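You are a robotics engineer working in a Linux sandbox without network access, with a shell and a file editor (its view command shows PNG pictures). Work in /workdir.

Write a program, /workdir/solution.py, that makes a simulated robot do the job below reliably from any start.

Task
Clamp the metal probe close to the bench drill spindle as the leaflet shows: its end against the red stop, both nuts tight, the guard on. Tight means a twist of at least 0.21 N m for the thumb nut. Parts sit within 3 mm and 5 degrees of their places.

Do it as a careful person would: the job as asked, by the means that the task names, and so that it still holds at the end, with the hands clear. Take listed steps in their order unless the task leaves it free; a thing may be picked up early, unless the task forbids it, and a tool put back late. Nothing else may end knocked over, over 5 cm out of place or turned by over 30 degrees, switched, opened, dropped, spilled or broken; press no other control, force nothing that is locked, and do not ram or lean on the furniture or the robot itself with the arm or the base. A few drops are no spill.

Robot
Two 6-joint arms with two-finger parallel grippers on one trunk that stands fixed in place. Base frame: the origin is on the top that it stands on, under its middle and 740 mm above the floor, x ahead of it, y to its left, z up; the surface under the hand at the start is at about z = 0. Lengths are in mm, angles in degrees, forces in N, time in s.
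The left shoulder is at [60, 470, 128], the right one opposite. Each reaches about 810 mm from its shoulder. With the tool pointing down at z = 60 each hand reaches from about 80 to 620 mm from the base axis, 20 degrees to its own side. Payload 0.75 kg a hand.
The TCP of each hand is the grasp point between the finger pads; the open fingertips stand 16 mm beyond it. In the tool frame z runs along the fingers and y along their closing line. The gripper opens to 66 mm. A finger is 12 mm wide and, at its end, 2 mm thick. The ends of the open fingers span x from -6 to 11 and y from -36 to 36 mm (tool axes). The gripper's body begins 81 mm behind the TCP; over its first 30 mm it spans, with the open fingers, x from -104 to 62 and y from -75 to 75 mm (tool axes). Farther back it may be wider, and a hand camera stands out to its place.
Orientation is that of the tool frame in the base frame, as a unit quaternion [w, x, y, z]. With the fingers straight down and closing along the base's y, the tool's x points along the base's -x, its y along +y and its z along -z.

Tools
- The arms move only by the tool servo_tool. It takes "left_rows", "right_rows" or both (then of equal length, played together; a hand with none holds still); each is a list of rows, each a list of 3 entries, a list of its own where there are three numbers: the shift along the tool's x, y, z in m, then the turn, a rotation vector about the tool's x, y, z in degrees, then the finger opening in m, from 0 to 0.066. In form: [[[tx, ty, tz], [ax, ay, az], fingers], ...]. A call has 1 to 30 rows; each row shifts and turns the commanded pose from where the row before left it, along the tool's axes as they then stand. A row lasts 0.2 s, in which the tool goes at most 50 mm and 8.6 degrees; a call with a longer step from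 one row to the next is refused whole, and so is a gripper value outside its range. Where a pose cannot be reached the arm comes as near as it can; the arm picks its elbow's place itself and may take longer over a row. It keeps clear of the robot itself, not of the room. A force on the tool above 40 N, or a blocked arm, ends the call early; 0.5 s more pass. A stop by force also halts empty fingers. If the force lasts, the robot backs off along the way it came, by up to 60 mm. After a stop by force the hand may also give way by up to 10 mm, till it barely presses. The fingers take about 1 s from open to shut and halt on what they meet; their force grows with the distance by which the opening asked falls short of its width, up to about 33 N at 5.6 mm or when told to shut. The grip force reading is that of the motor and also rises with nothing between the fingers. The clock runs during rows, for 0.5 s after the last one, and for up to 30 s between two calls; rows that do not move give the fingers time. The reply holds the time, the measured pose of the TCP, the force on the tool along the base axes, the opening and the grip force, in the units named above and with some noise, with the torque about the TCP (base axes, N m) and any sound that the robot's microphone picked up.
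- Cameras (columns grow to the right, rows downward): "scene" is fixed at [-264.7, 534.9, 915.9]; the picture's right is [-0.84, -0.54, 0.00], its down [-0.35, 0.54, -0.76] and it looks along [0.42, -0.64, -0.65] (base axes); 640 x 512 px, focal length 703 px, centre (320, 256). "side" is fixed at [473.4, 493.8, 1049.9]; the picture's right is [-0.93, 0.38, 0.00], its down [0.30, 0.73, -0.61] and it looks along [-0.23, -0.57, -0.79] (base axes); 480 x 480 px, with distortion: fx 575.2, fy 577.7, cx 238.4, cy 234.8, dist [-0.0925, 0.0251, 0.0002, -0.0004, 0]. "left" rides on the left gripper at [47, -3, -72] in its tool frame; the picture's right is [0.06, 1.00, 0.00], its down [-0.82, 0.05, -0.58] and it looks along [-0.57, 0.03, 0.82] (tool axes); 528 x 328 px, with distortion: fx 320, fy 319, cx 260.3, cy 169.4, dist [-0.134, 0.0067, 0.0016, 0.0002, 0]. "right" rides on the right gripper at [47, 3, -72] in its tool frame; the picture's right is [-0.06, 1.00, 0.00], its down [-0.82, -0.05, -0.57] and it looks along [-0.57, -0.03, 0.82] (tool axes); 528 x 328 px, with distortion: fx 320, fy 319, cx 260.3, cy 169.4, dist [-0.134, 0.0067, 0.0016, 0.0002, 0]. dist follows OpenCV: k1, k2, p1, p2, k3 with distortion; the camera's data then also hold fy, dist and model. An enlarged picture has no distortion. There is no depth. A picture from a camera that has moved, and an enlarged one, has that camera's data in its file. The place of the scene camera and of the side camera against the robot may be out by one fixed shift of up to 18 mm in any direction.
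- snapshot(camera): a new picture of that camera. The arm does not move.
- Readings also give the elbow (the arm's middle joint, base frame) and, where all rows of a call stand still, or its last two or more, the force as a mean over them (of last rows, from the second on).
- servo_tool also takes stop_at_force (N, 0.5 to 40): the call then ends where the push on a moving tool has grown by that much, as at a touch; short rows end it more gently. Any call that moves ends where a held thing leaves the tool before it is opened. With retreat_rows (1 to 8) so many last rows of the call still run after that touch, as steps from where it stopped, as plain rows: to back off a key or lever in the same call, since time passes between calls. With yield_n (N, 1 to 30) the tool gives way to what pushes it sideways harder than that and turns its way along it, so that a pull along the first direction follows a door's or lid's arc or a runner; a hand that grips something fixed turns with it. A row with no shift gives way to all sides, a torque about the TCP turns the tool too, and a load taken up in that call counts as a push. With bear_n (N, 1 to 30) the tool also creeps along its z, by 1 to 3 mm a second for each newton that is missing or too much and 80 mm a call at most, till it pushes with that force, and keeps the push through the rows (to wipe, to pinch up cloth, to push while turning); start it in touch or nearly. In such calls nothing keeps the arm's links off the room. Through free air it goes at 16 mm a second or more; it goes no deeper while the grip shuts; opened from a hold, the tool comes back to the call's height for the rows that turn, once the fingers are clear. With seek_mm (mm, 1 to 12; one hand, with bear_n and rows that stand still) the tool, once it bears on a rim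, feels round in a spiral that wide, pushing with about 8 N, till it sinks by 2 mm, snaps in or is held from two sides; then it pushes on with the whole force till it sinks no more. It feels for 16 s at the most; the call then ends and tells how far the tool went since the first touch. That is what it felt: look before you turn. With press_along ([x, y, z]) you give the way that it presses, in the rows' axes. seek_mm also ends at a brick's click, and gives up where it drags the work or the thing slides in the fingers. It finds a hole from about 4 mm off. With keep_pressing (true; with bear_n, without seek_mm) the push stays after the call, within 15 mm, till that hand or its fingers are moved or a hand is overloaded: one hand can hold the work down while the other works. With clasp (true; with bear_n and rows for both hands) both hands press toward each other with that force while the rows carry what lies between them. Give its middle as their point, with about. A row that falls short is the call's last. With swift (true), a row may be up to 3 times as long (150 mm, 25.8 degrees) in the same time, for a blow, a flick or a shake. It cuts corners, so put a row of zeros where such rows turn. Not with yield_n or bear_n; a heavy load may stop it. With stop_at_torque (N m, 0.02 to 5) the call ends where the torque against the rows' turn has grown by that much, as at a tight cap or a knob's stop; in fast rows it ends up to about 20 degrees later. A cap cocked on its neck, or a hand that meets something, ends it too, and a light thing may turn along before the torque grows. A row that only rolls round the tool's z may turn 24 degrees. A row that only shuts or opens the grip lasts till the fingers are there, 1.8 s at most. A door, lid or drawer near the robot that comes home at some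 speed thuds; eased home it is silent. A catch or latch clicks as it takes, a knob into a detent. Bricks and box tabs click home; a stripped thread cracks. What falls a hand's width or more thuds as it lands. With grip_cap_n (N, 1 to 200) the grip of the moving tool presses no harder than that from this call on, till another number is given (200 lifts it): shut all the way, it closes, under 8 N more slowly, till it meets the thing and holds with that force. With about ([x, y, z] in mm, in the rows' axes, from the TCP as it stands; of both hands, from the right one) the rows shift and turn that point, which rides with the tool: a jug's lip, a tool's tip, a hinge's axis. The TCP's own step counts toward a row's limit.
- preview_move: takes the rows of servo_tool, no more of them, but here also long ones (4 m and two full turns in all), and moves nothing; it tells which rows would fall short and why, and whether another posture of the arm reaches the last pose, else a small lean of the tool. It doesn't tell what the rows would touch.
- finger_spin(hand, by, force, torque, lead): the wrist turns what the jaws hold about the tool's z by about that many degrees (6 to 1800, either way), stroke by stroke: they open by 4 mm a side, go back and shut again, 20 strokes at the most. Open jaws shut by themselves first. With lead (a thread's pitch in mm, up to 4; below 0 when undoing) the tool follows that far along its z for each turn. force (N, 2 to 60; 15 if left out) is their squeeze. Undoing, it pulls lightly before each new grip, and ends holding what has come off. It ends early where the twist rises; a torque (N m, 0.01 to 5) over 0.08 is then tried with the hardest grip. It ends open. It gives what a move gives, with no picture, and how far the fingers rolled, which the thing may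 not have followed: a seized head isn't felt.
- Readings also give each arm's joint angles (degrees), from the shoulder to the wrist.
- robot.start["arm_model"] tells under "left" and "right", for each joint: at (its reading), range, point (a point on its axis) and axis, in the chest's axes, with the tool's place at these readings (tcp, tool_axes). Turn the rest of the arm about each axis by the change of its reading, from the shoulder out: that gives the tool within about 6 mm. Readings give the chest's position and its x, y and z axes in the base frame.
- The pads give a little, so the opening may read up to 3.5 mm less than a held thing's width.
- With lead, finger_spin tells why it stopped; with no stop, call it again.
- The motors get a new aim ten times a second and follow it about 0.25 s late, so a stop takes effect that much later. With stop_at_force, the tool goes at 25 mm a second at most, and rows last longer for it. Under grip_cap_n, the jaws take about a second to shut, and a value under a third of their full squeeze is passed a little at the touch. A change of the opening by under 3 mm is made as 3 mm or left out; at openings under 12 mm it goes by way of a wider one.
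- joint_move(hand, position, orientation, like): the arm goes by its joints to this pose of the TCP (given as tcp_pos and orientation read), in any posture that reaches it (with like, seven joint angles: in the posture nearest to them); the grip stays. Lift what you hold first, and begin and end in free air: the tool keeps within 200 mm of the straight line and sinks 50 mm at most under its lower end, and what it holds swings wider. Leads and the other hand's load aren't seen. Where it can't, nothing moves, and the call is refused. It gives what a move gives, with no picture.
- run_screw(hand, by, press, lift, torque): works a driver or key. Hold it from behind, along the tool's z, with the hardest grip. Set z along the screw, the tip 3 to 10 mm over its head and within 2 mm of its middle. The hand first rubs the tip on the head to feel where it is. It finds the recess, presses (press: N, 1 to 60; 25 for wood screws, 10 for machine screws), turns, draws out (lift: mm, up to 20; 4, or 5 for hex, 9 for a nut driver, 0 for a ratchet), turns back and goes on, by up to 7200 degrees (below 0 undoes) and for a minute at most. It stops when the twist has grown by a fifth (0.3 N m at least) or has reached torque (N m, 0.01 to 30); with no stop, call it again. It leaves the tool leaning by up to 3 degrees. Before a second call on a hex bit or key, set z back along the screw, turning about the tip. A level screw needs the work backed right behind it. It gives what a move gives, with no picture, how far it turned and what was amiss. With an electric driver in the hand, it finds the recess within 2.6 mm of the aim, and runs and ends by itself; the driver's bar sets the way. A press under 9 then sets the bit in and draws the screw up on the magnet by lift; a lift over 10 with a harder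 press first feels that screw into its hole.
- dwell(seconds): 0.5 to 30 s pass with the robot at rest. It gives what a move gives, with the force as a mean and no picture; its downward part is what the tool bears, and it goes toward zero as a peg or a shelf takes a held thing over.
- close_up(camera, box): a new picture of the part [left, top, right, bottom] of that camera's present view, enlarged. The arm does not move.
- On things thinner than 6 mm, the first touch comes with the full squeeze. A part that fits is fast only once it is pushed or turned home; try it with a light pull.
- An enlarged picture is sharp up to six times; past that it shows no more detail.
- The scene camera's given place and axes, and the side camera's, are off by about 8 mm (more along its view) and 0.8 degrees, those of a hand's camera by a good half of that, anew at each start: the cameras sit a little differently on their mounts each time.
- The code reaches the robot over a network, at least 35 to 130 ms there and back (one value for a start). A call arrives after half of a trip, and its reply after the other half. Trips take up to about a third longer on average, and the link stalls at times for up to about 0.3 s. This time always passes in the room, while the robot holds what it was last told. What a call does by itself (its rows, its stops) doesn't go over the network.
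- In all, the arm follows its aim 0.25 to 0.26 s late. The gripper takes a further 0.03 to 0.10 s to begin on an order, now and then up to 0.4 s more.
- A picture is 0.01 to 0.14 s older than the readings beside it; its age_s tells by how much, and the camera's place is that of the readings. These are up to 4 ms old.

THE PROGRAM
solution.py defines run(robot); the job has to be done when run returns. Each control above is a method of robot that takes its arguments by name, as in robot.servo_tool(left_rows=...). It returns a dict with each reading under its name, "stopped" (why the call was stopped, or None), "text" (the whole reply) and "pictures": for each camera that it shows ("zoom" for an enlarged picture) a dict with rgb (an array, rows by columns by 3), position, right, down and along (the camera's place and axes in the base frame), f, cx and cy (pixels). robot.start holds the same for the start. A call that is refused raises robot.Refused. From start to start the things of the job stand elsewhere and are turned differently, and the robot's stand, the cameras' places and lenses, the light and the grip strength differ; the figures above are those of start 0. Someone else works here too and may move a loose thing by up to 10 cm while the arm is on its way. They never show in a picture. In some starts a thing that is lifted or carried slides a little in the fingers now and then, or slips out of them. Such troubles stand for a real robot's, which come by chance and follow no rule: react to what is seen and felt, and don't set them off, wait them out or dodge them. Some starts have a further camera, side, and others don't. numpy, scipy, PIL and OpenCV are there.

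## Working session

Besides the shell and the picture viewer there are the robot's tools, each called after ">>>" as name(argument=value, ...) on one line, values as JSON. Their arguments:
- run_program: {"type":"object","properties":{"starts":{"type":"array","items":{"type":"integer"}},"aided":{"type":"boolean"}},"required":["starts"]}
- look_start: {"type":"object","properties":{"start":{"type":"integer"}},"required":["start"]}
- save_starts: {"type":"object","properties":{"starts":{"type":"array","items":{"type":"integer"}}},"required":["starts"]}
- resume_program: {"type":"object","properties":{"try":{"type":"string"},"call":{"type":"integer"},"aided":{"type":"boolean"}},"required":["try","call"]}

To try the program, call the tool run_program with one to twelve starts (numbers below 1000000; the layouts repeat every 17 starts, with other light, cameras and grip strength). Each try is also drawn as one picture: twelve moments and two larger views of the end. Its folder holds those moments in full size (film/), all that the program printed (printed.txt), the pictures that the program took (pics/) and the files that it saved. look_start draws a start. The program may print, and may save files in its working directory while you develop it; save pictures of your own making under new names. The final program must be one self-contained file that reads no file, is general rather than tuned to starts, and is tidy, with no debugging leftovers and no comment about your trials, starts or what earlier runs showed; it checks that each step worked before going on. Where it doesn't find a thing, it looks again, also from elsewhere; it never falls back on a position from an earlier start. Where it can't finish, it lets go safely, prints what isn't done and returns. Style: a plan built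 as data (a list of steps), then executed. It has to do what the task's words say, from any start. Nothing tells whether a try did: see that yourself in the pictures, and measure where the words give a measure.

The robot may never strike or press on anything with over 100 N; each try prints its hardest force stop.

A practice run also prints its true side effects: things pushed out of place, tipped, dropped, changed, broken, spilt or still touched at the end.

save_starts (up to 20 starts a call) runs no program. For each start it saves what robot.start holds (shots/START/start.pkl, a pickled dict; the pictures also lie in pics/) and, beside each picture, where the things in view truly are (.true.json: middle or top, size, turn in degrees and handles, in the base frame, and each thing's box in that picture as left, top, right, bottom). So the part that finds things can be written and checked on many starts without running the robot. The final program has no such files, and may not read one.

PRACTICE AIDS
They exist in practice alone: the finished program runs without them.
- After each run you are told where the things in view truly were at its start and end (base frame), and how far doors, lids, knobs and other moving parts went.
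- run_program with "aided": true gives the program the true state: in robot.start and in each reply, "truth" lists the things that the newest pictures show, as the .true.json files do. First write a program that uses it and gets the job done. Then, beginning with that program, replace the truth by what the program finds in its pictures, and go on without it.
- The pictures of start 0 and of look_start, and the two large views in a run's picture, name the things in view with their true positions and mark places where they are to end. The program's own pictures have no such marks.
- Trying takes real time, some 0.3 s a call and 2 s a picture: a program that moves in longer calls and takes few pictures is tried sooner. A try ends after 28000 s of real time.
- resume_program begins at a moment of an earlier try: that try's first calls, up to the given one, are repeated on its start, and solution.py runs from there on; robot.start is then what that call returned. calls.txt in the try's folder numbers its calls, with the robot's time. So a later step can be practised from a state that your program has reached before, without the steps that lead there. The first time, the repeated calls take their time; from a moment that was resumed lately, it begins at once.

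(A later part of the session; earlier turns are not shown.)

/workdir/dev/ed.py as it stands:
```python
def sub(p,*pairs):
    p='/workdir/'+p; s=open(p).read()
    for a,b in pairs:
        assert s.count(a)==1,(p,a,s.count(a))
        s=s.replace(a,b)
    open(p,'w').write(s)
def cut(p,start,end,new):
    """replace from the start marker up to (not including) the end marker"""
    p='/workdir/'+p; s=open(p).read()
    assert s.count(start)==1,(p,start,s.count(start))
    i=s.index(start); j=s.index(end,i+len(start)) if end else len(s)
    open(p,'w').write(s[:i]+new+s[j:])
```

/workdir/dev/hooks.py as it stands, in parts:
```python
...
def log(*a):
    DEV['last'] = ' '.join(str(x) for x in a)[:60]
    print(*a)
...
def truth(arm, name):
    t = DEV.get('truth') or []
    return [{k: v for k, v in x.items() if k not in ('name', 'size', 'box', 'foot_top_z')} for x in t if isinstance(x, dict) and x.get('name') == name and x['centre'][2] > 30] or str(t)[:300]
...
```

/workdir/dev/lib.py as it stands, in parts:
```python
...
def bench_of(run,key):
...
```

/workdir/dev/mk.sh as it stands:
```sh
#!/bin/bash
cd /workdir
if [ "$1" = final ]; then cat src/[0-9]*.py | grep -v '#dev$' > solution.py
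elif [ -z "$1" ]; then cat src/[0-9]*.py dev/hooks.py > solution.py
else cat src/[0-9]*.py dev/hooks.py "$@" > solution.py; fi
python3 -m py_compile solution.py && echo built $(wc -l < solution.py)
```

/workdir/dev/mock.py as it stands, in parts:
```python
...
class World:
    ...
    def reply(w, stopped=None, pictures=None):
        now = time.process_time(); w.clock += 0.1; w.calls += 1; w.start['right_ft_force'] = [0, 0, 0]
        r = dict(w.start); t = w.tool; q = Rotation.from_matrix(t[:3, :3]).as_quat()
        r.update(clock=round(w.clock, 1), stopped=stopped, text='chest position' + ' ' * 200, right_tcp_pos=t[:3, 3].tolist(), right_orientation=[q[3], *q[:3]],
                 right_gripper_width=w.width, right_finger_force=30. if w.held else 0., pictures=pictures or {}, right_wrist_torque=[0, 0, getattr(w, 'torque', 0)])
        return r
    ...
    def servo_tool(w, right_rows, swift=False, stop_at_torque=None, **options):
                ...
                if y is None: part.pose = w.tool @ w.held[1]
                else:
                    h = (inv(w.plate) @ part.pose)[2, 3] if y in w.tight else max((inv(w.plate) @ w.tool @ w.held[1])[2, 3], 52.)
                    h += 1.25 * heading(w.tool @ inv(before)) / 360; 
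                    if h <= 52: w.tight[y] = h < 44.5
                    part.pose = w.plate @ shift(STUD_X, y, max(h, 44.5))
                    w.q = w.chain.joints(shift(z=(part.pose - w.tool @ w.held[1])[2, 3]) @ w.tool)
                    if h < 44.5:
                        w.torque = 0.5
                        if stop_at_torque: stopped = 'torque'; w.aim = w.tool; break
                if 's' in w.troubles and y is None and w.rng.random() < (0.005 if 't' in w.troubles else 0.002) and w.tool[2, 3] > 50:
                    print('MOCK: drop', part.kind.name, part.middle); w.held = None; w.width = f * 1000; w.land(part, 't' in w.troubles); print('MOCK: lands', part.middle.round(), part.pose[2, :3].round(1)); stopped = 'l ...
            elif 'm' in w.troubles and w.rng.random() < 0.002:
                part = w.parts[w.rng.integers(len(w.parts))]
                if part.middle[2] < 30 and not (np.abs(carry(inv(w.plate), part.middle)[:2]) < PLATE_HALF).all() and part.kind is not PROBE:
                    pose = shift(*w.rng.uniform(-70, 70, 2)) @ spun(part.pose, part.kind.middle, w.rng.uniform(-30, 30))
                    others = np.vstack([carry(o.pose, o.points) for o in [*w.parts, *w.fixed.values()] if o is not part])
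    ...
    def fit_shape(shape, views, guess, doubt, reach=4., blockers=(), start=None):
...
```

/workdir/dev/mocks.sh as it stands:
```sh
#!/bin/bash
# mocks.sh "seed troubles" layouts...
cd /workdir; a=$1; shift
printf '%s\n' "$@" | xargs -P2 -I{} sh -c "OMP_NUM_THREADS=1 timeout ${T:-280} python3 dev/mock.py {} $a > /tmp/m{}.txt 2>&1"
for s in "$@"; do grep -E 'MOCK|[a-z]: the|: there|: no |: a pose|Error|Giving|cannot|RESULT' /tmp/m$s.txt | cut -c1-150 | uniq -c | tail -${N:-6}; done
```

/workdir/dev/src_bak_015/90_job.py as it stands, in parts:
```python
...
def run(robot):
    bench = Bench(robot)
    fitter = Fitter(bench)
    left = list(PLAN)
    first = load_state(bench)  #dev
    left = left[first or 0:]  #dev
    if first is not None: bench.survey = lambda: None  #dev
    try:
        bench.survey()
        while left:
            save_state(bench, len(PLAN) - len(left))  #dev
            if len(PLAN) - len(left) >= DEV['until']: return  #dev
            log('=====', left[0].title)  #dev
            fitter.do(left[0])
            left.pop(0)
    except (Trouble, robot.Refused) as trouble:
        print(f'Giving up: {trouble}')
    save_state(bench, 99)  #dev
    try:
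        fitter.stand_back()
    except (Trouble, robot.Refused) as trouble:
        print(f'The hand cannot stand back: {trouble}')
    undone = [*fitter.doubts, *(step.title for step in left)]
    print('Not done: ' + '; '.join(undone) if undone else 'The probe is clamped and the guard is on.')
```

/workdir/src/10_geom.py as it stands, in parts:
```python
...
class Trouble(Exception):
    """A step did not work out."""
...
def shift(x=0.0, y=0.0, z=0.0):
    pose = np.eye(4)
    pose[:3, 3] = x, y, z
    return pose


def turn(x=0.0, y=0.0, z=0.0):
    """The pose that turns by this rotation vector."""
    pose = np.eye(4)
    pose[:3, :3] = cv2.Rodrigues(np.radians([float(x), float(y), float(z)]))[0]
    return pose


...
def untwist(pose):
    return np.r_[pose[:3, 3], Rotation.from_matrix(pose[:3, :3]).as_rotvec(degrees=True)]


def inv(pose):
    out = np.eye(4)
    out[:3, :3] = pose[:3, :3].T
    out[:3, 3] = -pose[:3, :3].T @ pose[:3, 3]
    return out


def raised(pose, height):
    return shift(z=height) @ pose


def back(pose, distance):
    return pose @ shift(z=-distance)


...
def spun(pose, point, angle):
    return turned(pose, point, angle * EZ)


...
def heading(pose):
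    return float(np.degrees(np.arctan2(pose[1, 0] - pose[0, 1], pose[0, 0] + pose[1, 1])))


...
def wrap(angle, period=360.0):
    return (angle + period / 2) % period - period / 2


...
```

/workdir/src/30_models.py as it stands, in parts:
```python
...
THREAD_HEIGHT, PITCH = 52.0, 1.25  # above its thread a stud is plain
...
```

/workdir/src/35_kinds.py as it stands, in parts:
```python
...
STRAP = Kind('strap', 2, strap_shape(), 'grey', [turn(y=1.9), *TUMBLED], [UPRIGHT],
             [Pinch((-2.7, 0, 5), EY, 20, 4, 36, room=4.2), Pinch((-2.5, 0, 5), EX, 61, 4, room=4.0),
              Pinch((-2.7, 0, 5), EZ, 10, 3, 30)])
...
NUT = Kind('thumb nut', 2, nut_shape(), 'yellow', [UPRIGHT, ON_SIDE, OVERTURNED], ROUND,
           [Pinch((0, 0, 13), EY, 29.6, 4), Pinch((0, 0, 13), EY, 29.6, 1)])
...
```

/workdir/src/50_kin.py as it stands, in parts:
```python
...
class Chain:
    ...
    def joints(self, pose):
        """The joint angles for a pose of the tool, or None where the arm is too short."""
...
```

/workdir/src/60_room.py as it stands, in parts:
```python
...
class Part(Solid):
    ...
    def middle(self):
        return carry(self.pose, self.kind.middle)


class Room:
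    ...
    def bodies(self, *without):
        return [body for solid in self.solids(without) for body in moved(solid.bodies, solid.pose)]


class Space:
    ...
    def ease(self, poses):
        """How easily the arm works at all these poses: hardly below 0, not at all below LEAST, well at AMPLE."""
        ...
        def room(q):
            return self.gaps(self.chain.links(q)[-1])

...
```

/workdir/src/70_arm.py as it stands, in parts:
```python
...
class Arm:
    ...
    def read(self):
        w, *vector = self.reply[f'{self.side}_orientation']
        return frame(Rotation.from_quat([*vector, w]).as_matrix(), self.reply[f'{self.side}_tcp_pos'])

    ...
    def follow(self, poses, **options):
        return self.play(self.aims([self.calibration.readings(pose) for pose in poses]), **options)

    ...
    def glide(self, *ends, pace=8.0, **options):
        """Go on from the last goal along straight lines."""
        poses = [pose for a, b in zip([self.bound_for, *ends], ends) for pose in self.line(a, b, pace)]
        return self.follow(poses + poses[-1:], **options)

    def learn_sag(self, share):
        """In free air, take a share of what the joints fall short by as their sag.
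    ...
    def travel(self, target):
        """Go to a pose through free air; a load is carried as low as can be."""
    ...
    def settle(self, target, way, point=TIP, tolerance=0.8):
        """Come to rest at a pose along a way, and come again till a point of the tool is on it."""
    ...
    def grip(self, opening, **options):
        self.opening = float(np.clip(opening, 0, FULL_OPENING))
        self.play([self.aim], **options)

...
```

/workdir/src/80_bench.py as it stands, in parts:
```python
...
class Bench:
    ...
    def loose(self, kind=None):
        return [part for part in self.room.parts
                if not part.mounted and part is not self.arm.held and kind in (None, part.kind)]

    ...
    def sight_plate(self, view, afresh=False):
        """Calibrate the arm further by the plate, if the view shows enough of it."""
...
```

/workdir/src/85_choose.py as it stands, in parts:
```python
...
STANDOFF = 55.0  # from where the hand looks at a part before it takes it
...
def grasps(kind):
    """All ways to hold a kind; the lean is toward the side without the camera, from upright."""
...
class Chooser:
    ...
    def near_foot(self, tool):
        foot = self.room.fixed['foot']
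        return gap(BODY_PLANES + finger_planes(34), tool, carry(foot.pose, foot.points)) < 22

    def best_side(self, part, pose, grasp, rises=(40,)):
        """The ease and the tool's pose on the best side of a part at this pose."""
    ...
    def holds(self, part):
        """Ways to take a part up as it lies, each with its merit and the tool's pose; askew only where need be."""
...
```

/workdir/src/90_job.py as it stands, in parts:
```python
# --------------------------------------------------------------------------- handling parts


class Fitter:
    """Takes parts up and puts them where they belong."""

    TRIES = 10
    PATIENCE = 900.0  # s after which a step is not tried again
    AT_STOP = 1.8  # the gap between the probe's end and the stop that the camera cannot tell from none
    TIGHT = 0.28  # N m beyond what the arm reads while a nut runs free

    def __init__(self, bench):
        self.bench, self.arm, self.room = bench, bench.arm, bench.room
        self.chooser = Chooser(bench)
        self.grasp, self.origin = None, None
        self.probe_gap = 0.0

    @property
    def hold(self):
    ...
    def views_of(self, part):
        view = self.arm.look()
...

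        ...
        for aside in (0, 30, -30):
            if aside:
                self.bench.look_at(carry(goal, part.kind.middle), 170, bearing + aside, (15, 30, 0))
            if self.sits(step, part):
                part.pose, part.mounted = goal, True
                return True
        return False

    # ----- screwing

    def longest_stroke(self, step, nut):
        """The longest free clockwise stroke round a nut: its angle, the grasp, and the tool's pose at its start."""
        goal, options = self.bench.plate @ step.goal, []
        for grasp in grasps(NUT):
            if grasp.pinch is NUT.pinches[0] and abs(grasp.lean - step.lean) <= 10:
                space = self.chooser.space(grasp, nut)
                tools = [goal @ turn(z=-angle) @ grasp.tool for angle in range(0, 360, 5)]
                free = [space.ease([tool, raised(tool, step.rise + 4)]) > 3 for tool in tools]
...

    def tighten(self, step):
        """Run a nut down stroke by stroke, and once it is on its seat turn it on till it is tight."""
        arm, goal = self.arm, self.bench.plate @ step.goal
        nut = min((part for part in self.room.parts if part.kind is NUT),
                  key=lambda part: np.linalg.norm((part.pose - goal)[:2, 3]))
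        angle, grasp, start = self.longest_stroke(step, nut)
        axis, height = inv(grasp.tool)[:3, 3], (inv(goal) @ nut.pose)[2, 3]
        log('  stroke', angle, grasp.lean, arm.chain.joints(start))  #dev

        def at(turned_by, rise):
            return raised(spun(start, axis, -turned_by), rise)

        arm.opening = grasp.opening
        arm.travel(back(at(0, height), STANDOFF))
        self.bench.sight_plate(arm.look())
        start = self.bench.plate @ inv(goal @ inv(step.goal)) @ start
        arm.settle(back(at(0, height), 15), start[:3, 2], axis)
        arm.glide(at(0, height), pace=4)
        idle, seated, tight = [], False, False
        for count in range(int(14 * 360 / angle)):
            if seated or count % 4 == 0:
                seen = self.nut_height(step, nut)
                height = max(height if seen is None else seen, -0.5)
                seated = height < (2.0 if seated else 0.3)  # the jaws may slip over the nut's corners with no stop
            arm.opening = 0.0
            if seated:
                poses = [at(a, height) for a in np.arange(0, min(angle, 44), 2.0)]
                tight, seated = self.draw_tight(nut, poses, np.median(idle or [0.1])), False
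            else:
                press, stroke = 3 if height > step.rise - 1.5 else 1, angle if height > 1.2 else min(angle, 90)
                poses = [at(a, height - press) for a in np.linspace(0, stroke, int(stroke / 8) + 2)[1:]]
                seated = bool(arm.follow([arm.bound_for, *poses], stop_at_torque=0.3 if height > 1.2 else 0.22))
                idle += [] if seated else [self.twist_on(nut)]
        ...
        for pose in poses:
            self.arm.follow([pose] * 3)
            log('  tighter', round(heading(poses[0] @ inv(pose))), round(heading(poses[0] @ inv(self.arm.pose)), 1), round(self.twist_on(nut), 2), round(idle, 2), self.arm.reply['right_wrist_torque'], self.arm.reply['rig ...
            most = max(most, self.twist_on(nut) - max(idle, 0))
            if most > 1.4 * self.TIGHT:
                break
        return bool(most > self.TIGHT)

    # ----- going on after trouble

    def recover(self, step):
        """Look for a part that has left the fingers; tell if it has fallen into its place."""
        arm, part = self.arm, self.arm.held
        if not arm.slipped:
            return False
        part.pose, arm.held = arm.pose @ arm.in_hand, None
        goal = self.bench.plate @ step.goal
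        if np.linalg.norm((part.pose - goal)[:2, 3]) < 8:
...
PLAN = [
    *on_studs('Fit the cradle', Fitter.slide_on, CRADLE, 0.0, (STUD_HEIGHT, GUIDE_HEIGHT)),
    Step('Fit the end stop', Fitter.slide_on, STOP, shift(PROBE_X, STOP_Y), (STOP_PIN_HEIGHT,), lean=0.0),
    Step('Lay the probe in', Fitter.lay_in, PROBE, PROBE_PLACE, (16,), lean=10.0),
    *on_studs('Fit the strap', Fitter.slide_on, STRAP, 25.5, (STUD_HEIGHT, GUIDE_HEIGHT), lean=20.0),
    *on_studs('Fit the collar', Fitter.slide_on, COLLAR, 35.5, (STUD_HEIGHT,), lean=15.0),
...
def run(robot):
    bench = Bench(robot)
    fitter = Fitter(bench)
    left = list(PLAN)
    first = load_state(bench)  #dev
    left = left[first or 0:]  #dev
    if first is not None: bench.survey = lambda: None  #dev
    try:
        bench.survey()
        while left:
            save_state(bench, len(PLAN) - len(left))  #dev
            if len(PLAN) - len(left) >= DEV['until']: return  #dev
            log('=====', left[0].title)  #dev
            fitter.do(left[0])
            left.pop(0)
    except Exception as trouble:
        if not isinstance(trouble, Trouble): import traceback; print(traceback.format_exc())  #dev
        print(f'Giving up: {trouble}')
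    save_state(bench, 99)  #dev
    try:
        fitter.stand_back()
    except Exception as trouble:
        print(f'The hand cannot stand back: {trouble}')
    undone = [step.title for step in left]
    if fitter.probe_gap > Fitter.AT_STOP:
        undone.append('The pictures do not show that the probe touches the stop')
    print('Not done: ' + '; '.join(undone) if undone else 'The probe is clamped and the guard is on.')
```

```bash
cd /workdir; grep -h "gripped 2[89]" runs/016*/printed.txt runs/014*/printed.txt | sed 's/ *#[0-9]\+ *//g' | awk '{print int($3)}' | sort -n | uniq -c | tr '\n' ';'; cat > /tmp/e5.py <<'EOF'
exec(open('/workdir/dev/ed.py').read())
cut('src/90_job.py', "    # ----- screwing\n", "    # ----- going on after trouble\n", '''    def tighten(self, step):
        """Run a nut down onto its seat, and turn it on till two strokes have shown it tight."""
        spinner, twists = Spinner(self, step), []
        spinner.approach()
        try:
            for count in range(int(14 * 360 / spinner.angle)):
                if spinner.seated or count % 4 == 0:
                    spinner.look()
                if not spinner.seated:
                    spinner.run_down()
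                    continue
                twists.append(spinner.draw_up())
                log('  TWISTS', np.array(twists)); spinner.look()  #dev
                firm = [twist for twist in twists if twist > TIGHT / 2]
                if sum(twist > TIGHT + (0.04 if len(firm) < 5 else 0) for twist in firm) > 1:
                    return
                if len(firm) == 8:
                    self.doubts.append(f'{step.title}: the jaws slip at {max(firm):.2f} N m')
                    return
            raise Trouble('the thumb nut does not come tight')
        finally:
            self.arm.grip(spinner.grasp.opening)
            self.arm.glide(back(self.arm.bound_for, STANDOFF), pace=10)

''')
sub('src/90_job.py',
("    TIGHT = 0.28  # N m beyond what the arm reads while a nut runs free\n", ""),
("        self.probe_gap = 0.0\n", "        self.probe_gap, self.doubts = 0.0, []\n"),
("    undone = [step.title for step in left]\n", "    undone = [*fitter.doubts, *(step.title for step in left)]\n"),
("""# --------------------------------------------------------------------------- handling parts

""", '''# --------------------------------------------------------------------------- turning nuts

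TIGHT = 0.21  # N m


class Spinner:
    """Turns one thumb nut clockwise, stroke by stroke, with the hand leaning as the drill lets it."""

    def __init__(self, fitter, step):
        self.fitter, self.bench, self.arm, self.step = fitter, fitter.bench, fitter.arm, step
        self.nut = min((part for part in fitter.room.parts if part.kind is NUT),
                       key=lambda part: np.linalg.norm((part.pose - self.seat)[:2, 3]))
        self.height = (inv(self.seat) @ self.nut.pose)[2, 3]
        self.angle, self.grasp, self.first = self.longest_stroke()
        self.seated, self.friction = False, None

    @property
    def seat(self):
        return self.bench.plate @ self.step.goal

    def longest_stroke(self):
        """The longest free stroke round the nut: its angle, the grasp, and the angle at which it begins."""
        step, options = self.step, []
        for grasp in grasps(NUT):
            if grasp.pinch is NUT.pinches[0] and abs(grasp.lean - step.lean) <= 10:
                space = self.fitter.chooser.space(grasp, self.nut)
                tools = [self.seat @ turn(z=-angle) @ grasp.tool for angle in range(0, 360, 5)]
                free = [space.ease([tool, raised(tool, step.rise + 4)]) > 3 for tool in tools]
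                for first, tool in enumerate(tools):
                    count = [*np.roll(free, -first)[:34], False].index(False) - 1
                    if count > 3 and space.ease([back(tool, STANDOFF)]) > 0:
                        options.append((5 * count, grasp, 5 * first))
        if not options:
            raise Trouble('there is no room to turn the thumb nut')
        return max(options, key=lambda option: option[0] - abs(option[1].lean - step.lean))

    def at(self, angle, press=0.0):
        """The tool's pose so far into a stroke."""
        return raised(self.seat @ turn(z=-self.first - angle) @ self.grasp.tool, self.height - press)

    def approach(self):
        arm = self.arm
        log('  stroke', self.angle, self.grasp.lean, arm.chain.joints(self.at(0)))  #dev
        arm.opening = self.grasp.opening
        arm.travel(back(self.at(0), STANDOFF))
        self.bench.sight_plate(arm.look())
        arm.settle(back(self.at(0), 15), self.at(0)[:3, 2], inv(self.grasp.tool)[:3, 3])
        arm.glide(self.at(0), pace=4)

    def look(self):
        """See how high the nut stands. The jaws may slip over its corners with no stop by torque."""
        nut = self.nut
        fit = fit_shape(NUT.shape, self.fitter.views_of(nut), nut.pose, [1, 1, 3, 2, 2, 1], 2.0, self.bench.room.bodies(nut))
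        log('  nut', untwist(inv(self.seat) @ fit.pose), round(fit.score, 2), truth(self.arm, 'thumb nut'))  #dev
        self.height = max((inv(self.seat) @ fit.pose)[2, 3] if fit.score > 0.45 else self.height, -0.5)
        self.seated = self.height < (2.0 if self.seated else 0.3)

    def swing_back(self, gripped=True):
        """Open the jaws and go back to where a stroke begins."""
        arm = self.arm
        missed = gripped and abs(arm.width - self.grasp.pinch.width) > 4
        reached = np.clip(self.angle / 2 + wrap(heading(self.at(0) @ inv(arm.pose)) - self.angle / 2), 0, self.angle)
        self.height -= PITCH * reached / 360 * gripped
        self.nut.pose = raised(self.seat, self.height)
        arm.grip(self.grasp.opening)
        arm.follow([self.at(angle) for angle in [*np.linspace(reached, 0, int(reached / 20) + 2)[1:], 0]], swift=True)
        arm.learn_sag(0.3)
        if missed:
            raise Trouble('the jaws have missed the thumb nut')

    def run_down(self):
        """A quick stroke, which ends where the nut resists."""
        arm, high = self.arm, self.height > 1.2
        press, stroke = 3 if self.height > self.step.rise - 1.5 else 1, self.angle if high else min(self.angle, 90)
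        poses = [self.at(angle, press) for angle in np.linspace(0, stroke, int(stroke / 8) + 2)[1:]]
        arm.opening = 0.0
        self.seated = bool(arm.follow([arm.bound_for, *poses], stop_at_torque=0.3 if high else 0.22))
        log('  turned', 0, arm.reply['clock'], round(self.height, 1), arm.width)  #dev
        self.swing_back()

    def feel(self, opening):
        """Make a slow stroke, and give the torques about the nut that are read on the way, evened out."""
        arm, torques = self.arm, []
        arm.opening = opening
        for angle in np.arange(0, min(self.angle, 44), 2.0):
            arm.follow([self.at(angle)] * 3)
            lever = (arm.pose - self.nut.pose)[:3, 3] / 1000
            torques.append(arm.reply[f'{arm.side}_wrist_torque'][2] + np.cross(lever, arm.reply[f'{arm.side}_ft_force'])[2])
            log('  tighter', 0, 0, round(torques[-1], 2), arm.width) if not opening else None  #dev
        log('  FELT', np.array(torques))  #dev
        self.swing_back(gripped=not opening)
        return ndimage.uniform_filter1d(torques[1:], 4)

    def draw_up(self):
        """A slow stroke; give the nut's highest twist. The joints' friction is what the stroke reads with open jaws."""
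        if self.friction is None:
            self.friction = self.feel(self.grasp.opening)
        twist = (self.feel(0.0) - self.friction).max()
        self.seated = twist > 0.08
        return twist


# --------------------------------------------------------------------------- handling parts

'''))
EOF
python3 /tmp/e5.py; grep -n "def twist\|twist" src/90_job.py | grep -v untwist | head -20; sed -i 's/w.torque = 0.5$/w.torque = 0.5/' dev/mock.py; dev/mk.sh && N=10 T=500 dev/mocks.sh "0" 2 7; grep -h "TWISTS" /tmp/m2.txt
```

```text
      5 19;      3 20;      4 21;      5 22;      3 25;      3 26;      1 29;      2 30;     14 32;      6 33;95:        """A slow stroke; give the nut's highest twist. The joints' friction is what the stroke reads with open jaws."""
98:        twist = (self.feel(0.0) - self.friction).max()
99:        self.seated = twist > 0.08
100:        return twist
482:        spinner, twists = Spinner(self, step), []
491:                twists.append(spinner.draw_up())
492:                log('  TWISTS', np.array(twists)); spinner.look()  #dev
493:                firm = [twist for twist in twists if twist > TIGHT / 2]
494:                if sum(twist > TIGHT + (0.04 if len(firm) < 5 else 0) for twist in firm) > 1:
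built 2516
      1 RESULT ['2', '0'] ++++++++--++++ clock 983 calls 762 pics 212 cpu 137 worst gap 2.0
      1 RESULT ['7', '0'] ++++++++--++++ clock 988 calls 744 pics 212 cpu 144 worst gap 2.2
  TWISTS [0.5]
  TWISTS [0.5 0.5]
  TWISTS [0.5]
  TWISTS [0.5 0.5]
```

```bash
cd /workdir; cat > /tmp/e6.py <<'EOF'
exec(open('/workdir/dev/ed.py').read())
sub('src/90_job.py',
("""        self.height = max((inv(self.seat) @ fit.pose)[2, 3] if fit.score > 0.45 else self.height, -0.5)
        self.seated = self.height < (2.0 if self.seated else 0.3)
""", """        seen = (inv(self.seat) @ fit.pose)[2, 3] if fit.score > 0.45 else self.height
        self.seated = seen < (2.0 if self.seated or seen > self.height + 0.6 else 0.3)
        self.height = max(seen, -0.5)
"""),
("""        \"\"\"See how high the nut stands. The jaws may slip over its corners with no stop by torque.\"\"\"
""", """        \"\"\"See how high the nut stands. It is seated when it is down, or nearly so and has not followed the strokes.\"\"\"
"""),
("""        twist = (self.feel(0.0) - self.friction).max()
        self.seated = twist > 0.08
        return twist
""", """        torque = (self.feel(0.0) - self.friction).max()
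        self.seated = torque > 0.08
        return torque
"""),
("the nut's highest twist.", "the nut's highest torque."),
("spinner, twists = Spinner(self, step), []", "spinner, torques = Spinner(self, step), []"),
("twists.append(spinner", "torques.append(spinner"),
("np.array(twists))", "np.array(torques))"),
("firm = [twist for twist in twists if twist > TIGHT / 2]", "firm = [torque for torque in torques if torque > TIGHT / 2]"),
("sum(twist > TIGHT + (0.04 if len(firm) < 5 else 0) for twist in firm)", "sum(torque > TIGHT + (0.04 if len(firm) < 5 else 0) for torque in firm)"),
)
EOF
python3 /tmp/e6.py; for s in 201 202 203 204 205 206 207 208 209 210; do echo -n "$s: "; grep -h "gripped 2[89]" runs/016_start$s/printed.txt | sed 's/ *#[0-9]\+ *//g' | awk '{printf "%s ", $3}'; done; echo; awk '/===== Fit the collar by the drill/{f=1} /===== Fit the collar by the end/{f=0} f' runs/016_start203/printed.txt | sed 's/  */ /g' | cut -c1-170; awk '/===== Lay the probe/{f=1} /===== Fit the strap by the dr/{f=0} f' runs/016_start202/printed.txt | sed 's/  */ /g' | cut -c1-170 | head -24
```

```text
201: 25.5 25.3 202: 32.2 33.4 203: 19.7 20.1 204: 32.7 33.0 205: 21.9 22.2 22.0 22.0 206: 26.2 26.3 207: 32.8 32.9 208: 25.6 26.1 209: 32.8 33.5 210: 32.6 32.7 
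===== Fit the collar by the drill
direct [ 245.56 -399.55 4.5 ] 15 0.0
 #106 #107 measure [ 245.45 -398.81 0.71 1.52 -0.38 -0.02] 0.62 0.9 
 settle 0 [-0.12 -0.29 0.13] 0.27 [ 0.08 0.25 -0.05 0.29 -0.04 -0.16]
 #108 #109 measure [ 244.9 -398.78 0.69 1.74 -0.08 15.98] 0.56 0.5 
 at grasp [ 0.07 -0.21 1.28 -0.16 0.05 0.05] [ 245.71 -399.47 1.97] -1.2
 gripped 17.7 20.0 [ 1.26 -0.06 1.11 -0.17 0.2 -0.32]
 #110 #111 held [-1.01 0.34 0.29 -0.91 -1.91 -0.01] 0.57 width 17.7
 plate [ 0. -0. -0. 0. -0.02 0.04] 0.85 21
 #112 #113 held [ 0.06 0.08 0.67 1.13 -2.02 -0.04] 0.56 width 17.7
 plate [ 0.26 -0.03 -0.28 0.08 0.09 0.05] 0.79 143
 settle 0 [ 0.26 0.01 -1.55] 0.2 [-0.07 0.01 0.13 0.33 -0.01 -0.3 ]
 #114 #115 held [-0.03 0.06 -0.16 1. 0.38 -0. ] 0.56 width 17.7
 plate [ 0.17 -0.23 -0.14 0.07 0.09 0.1 ] 0.79 83
 down 15.5 14.9 [ 4.68 -0.41 -14.19 -0.14 -0.04 0.23] [0.8, 1.0, 5.3]
 down -4 0.4 [ 0.81 0.44 -0.09 -0.38 0.16 -0.03] [-0.6, -2.7, 12.4]
 #116 #117 result [ 0.15 -0.86 1.09 -6.34 1.28 0.02] 0.65
 #118 #119 #120 result [-0.71 -0.35 1.12 -4.34 5.47 -0.88] 0.64
 #121 #122 #123 result [-0.91 0.22 1.63 -0.5 7.48 -1.78] 0.63
Fit the collar by the drill: the collar does not sit in its place
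direct [ 301.71 -187.73 57.59] 20 0.0
 #124 #125 measure [ 301.32 -187.24 52.73 3.53 7.46 -60.4 ] 0.6 0.4 
 settle 0 [-0.07 -0.13 0.9 ] 0.29 [ 0.16 -0.25 0.31 0.23 -0.25 -0.05]
 #126 #127 measure [ 300.93 -187.08 52.45 2.5 8.51 -53.09] 0.65 0.4 
 at grasp [-0.48 1.14 -1.46 -0.26 -0.52 -0.04] [ 302.51 -186.84 56.38] 1.1
 gripped 17.7 20.2 [-0.49 0.09 -0.67 0.16 -0.53 -0.2 ]
 #128 #129 held [ 1.28 0.22 0.11 -0.41 -7.93 0.01] 0.65 width 17.7
 plate [ 0.06 0.06 -0.05 0.01 0.19 0.07] 0.75 121
 #130 #131 held [-0.15 0.02 -0.24 0.22 0.66 0. ] 0.65 width 17.7
 plate [-0.03 -0.06 -0.24 0.04 0.07 0.07] 0.73 106
 settle 0 [-1.45 0.19 1.86] 0.22 [ 0.13 -0.3 0.19 0.35 -0.24 -0.06]
 settle 1 [0.17 0.75 0.84] 0.4 [ 0.01 0.05 0.02 0.35 -0.19 -0.24]
 #132 #133 held [ 0.21 -0.07 -0.02 -0.37 -1.59 -0. ] 0.65 width 17.7
 plate [ 0.16 0.24 -0.11 0.07 0.09 0.09] 0.75 95
 down 15.5 14.8 [ 7.18 0.26 -12.95 -0.21 -0.19 -0.09] [-2.6, -0.5, 1.0]
 down -4 0.4 [ 0.16 0.81 -0.27 -0.39 0.22 -0.2 ] [-1.4, -2.7, 13.1]
 #134 #135 result [-0.04 -0.09 -0.05 -2.97 3.56 -0. ] 0.6

===== state 7 call 356 clock 521.0 real 883 cpu 137
===== Lay the probe in
direct [ 150.81 -203.03 25.64] 10 0.0
 #60 #61 ranged [ 149.74 -202.37 21.96] -0.2 0.62
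 settle 0 [0.21 1.26 0.41] 0.69 [ 0.01 -0.41 -0.16 0.78 -0.09 -0.29]
 #62 #63 measure [ 150.36 -201.39 21.96 88.4 21.36 21.27] 0.68 1.2 
 at grasp [ 0.13 -1.04 0.19 0.2 0.13 0.29] [ 145.72 -189.97 13.01] 1.2
 gripped 0.4 33.0 [-0.19 -0.98 1.14 0.33 0.07 -0.02]
Lay the probe in: the fingers missed the probe
direct [ 150.36 -201.39 21.96] 10 0.0
 #64 #65 ranged [ 151.67 -201.86 26.6 ] 0.3 0.63
 settle 0 [0.64 0.4 0.61] 0.1 [ 0.04 -0.22 -0.17 0.58 0.2 -0.26]
 #66 #67 measure [ 152.02 -201.65 26.24 88.17 21.22 21.22] 0.71 0.7 
 at grasp [-0.3 0.28 -0.24 0.04 -0. -0.2 ] [ 158.06 -212.91 17.57] 0.2
 gripped 2.5 33.1 [-0.76 -0.21 0.6 0.22 -0.12 -0.09]
 #68 #69 slide 0.3
 held [ 0.44 -0. 0.52 -0. 0.03 0. ] 0.67 width 2.5
 plate [-0.08 0. -0.07 0.08 -0.01 -0.09] 0.8 20
 #70 #71 slide 0.1
 held [-0.02 0. 0.1 -0.01 0.01 -0. ] 0.78 width 2.5
 plate [ 0.03 -0.32 -0.08 0.06 -0.11 0.04] 0.81 67
 settle 0 [-0.81 1.55 1.32] 0.45 [-0.03 -0.07 -0.44 0.38 0.39 -0.14]
 settle 1 [ 1.23 -1.35 0.31] 0.46 [-0.09 -0.1 -0.21 0.16 0.05 0.07]
 settle 2 [ 0.88 -0.7 -0.42] 0.43 [-0.02 0.02 -0.31 0.42 0.23 -0.13]
 settle 3 [-0.52 0.04 0.67] 0.18 [ 0.22 -0.17 -0.14 0.17 -0.01 0.15]
```

```bash
cd /workdir; awk '/===== Fit the strap by the end/{f=1} /===== Fit the collar by the dr/{f=0} f' runs/016_start206/printed.txt | sed 's/  */ /g' | cut -c1-150 | grep -v "plate \[" | head -40; cat > dev/p3.py <<'EOF'
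exec(open('/workdir/dev/lib.py').read())
import time
b=bench_of('016_start206',5); f=Fitter(b); ch=f.chooser; step=PLAN[5]
b.arm.may_reach=lambda p: True
part=b.loose(STRAP)[0]; print(untwist(part.pose))
for dx,dy,da in ((0,0,0),(0.5,0.5,1),(-1,-1,-1),(-5,-5,0),(-10,-10,0),(-10,-10,30),(-10,-10,60)):
    p0=part.pose; part.pose=shift(dx,dy)@spun(p0,STRAP.middle,da); t=time.time()
    H=sorted(ch.holds(part),key=lambda h:-h[0]); print(dx,dy,da,np.hypot(part.middle[0]-60,part.middle[1]+470).round(),len(H),[(round(h[0],1),h[1].lean,h[1].pinch.width,h[1].swivel,ch.near_foot(h[2]),round(ch.best_side(part,part.pose,h[1])[0],1)) for h in H[:5]],round(time.time()-t,1))
    part.pose=p0
EOF
python3 dev/p3.py
```

```text
===== Fit the strap by the end stop
detour [ 156.91 -380.78 5.12] (35, 0.0, 36, 0.0) 35 [ 122.05 -138.82 1.04 -0.5 1.86 30. ]
 #111 #112 measure [ 158.18 -382.9 -0.64 -8.49 3.23 -14.86] 0.69 2.1 
Fit the strap by the end stop: the strap lies otherwise than it seemed to
 found [('strap', [157.0, -380.0, 5.0], 2, np.float64(1.36)), ('thumb nut', [356.0, -396.0, 10.0], 0, np.float64(1.08)), ('collar', [296.0, -382.0, 5.
 strays strap [ 157.24 -379.81 5.12] 1
 strays strap [ 157.24 -379.81 5.12] 0
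 strays strap [ 157.24 -379.81 5.12] 1
 #118 examined [ 157.1 -380.6 4.89] [-0.03 0.01 1. ] 0.76 2
Fit the strap by the end stop: there is no way to hold the strap
detour [ 157.1 -380.6 5.12] (-30, 0.0, 36, 0.0) -30 [ 122.37 -140. 1.04 0. 1.9 0. ]
 #119 #120 measure [ 158.94 -381.38 1.26 0.05 0.99 -14.88] 0.77 0.6 
 settle 0 [0.77 0.67 0.68] 0.23 [ 0.49 -0.29 0.01 0.44 0.28 0.35]
 #121 #122 measure [ 159.41 -381.11 1.42 0.18 0.92 -14.83] 0.78 0.5 
 at grasp [ 1.86 -0.06 -1.28 0.16 0.15 0.1 ] [ 158.04 -379.28 4.93] 0.2
 gripped 19.4 26.7 [ 1.09 -0.33 -0.58 0.04 0.03 0.02]
 #123 #124 held [ 10.91 0.39 3.34 1.56 -71.49 0.57] 0.47 width 19.0
 #125 #126 held [-9.91 0.03 0.31 0.53 3.45 -0.36] 0.66 width 19.0
 touch 39.4 -0.2
 touch 36.2 -0.2
 touch 33.1 2.7
 touch 30.0 4.7
 touch 26.9 6.7
direct [ 120. -140. 5.12] 20 0.0
 #127 #128 measure [ 118. -138.82 0.76 2.3 0.21 -175.22] 0.48 1.5 FLIPPED
 strays strap [ 120.38 -138.63 5.12] 1
 strays strap [ 120.38 -138.63 5.12] 1
 #132 examined [ 139.29 -136.93 4.79] [-0.03 0. 1. ] 0.73 2
Fit the strap by the end stop: the strap lies the other way round
direct [ 139.29 -136.93 5.12] 20 0.0
 #133 #134 measure [ 141.53 -137.02 0.4 -0.31 2.38 4.65] 0.79 0.7 
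 settle 0 [ 0.97 -0.66 0.52] 0.54 [ 0.52 -0.33 -0.32 0.71 0.06 0.24]
 #135 #136 measure [ 141.3 -136.72 0.33 -0.31 1.88 4.63] 0.8 0.4 
 at grasp [ 1.54 -0.22 0.55 -0.05 0.08 0.35] [ 141.31 -136.52 2.95] 0.0
 gripped 19.4 26.1 [ 2.22 0.54 1.19 -0.07 0.43 0.35]
 #137 #138 held [ 0.23 0.12 -0.18 0.3 0.15 -0.33] 0.76 width 19.4
 #139 #140 held [ 0.25 -0.2 0.64 -0.86 -0.66 -0.11] 0.71 width 19.4
 settle 0 [2.04 1.74 0.96] 0.23 [ 0.34 -0.21 -0.25 0.58 0.07 0.11]
 settle 1 [ 0.4 0.33 -0.31] 0.57 [ 0.47 -0.51 0.23 0.34 -0.11 0.33]
 #141 #142 held [-0.04 -0.09 0.07 -0.39 0.16 0.03] 0.74 width 19.4
[ 159.2  -381.4     1.04    0.25    1.89  -15.17]
0 0 0 132.0 10 [(np.float64(4.8), 40, 20, 0, np.True_, np.float64(7.5)), (np.float64(3.0), -50, 20, 0, np.True_, np.float64(6.3)), (np.float64(2.7), -45, 20, 0, np.True_, np.float64(5.7)), (np.float64(0.7), 45, 20, 0, np.True_, np.float64(3.7)), (np.float64(-1.0), 35, 20, 0, np.True_, np.float64(1.3))] 0.5
0.5 0.5 1 132.0 10 [(np.float64(5.3), 40, 20, 0, np.True_, np.float64(8.0)), (np.float64(4.0), -45, 20, 0, np.True_, np.float64(7.0)), (np.float64(2.9), -50, 20, 0, np.True_, np.float64(6.2)), (np.float64(0.2), 45, 20, 0, np.True_, np.float64(3.2)), (np.float64(0.1), -40, 20, 0, np.True_, np.float64(2.8))] 0.5
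-1 -1 -1 130.0 8 [(np.float64(3.9), 40, 20, 0, np.True_, np.float64(6.5)), (np.float64(3.1), -50, 20, 0, np.True_, np.float64(6.4)), (np.float64(1.5), 45, 20, 0, np.True_, np.float64(4.5)), (np.float64(1.2), -45, 20, 0, np.True_, np.float64(4.2)), (np.float64(-3.5), 40, 61, 0.0, np.True_, np.float64(5.2))] 0.5
-5 -5 0 125.0 6 [(np.float64(1.1), -50, 20, 0, np.True_, np.float64(4.4)), (np.float64(-6.1), 40, 61, 0.0, np.True_, np.float64(2.6)), (np.float64(-6.3), 35, 20, 36, np.True_, np.float64(2.1)), (np.float64(-6.3), 40, 20, 36, np.True_, np.float64(2.3)), (np.float64(-8.1), 35, 61, 0.0, np.True_, np.float64(0.3))] 1.2
-10 -10 0 118.0 1 [(np.float64(-6.5), 40, 20, 36, np.True_, np.float64(2.2))] 1.1
-10 -10 30 118.0 1 [(np.float64(-1.8), 40, 20, 0, np.True_, np.float64(0.8))] 1.1
-10 -10 60 118.0 0 [] 0.9
```

```bash
cd /workdir; ls; ls runs | tail -20; wc -l src/*.py; cat dev/mk.sh
```

```text
__pycache__
dev
ov.py
pics
runs
shots
solution.py
src
start0
015_start102
015_start104
015_start107
015_start109
015_start111
015_start113
016_start200
016_start201
016_start202
016_start203
016_start204
016_start205
016_start206
016_start207
016_start208
016_start209
016_start210
016_start211
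021_start206
022_start206
   117 src/10_geom.py
   142 src/20_shape.py
   125 src/30_models.py
    72 src/35_kinds.py
   173 src/40_view.py
   244 src/45_find.py
   133 src/50_kin.py
   150 src/60_room.py
   219 src/70_arm.py
   292 src/80_bench.py
   168 src/85_choose.py
   610 src/90_job.py
  2445 total
#!/bin/bash
cd /workdir
if [ "$1" = final ]; then cat src/[0-9]*.py | grep -v '#dev$' > solution.py
elif [ -z "$1" ]; then cat src/[0-9]*.py dev/hooks.py > solution.py
else cat src/[0-9]*.py dev/hooks.py "$@" > solution.py; fi
python3 -m py_compile solution.py && echo built $(wc -l < solution.py)
```

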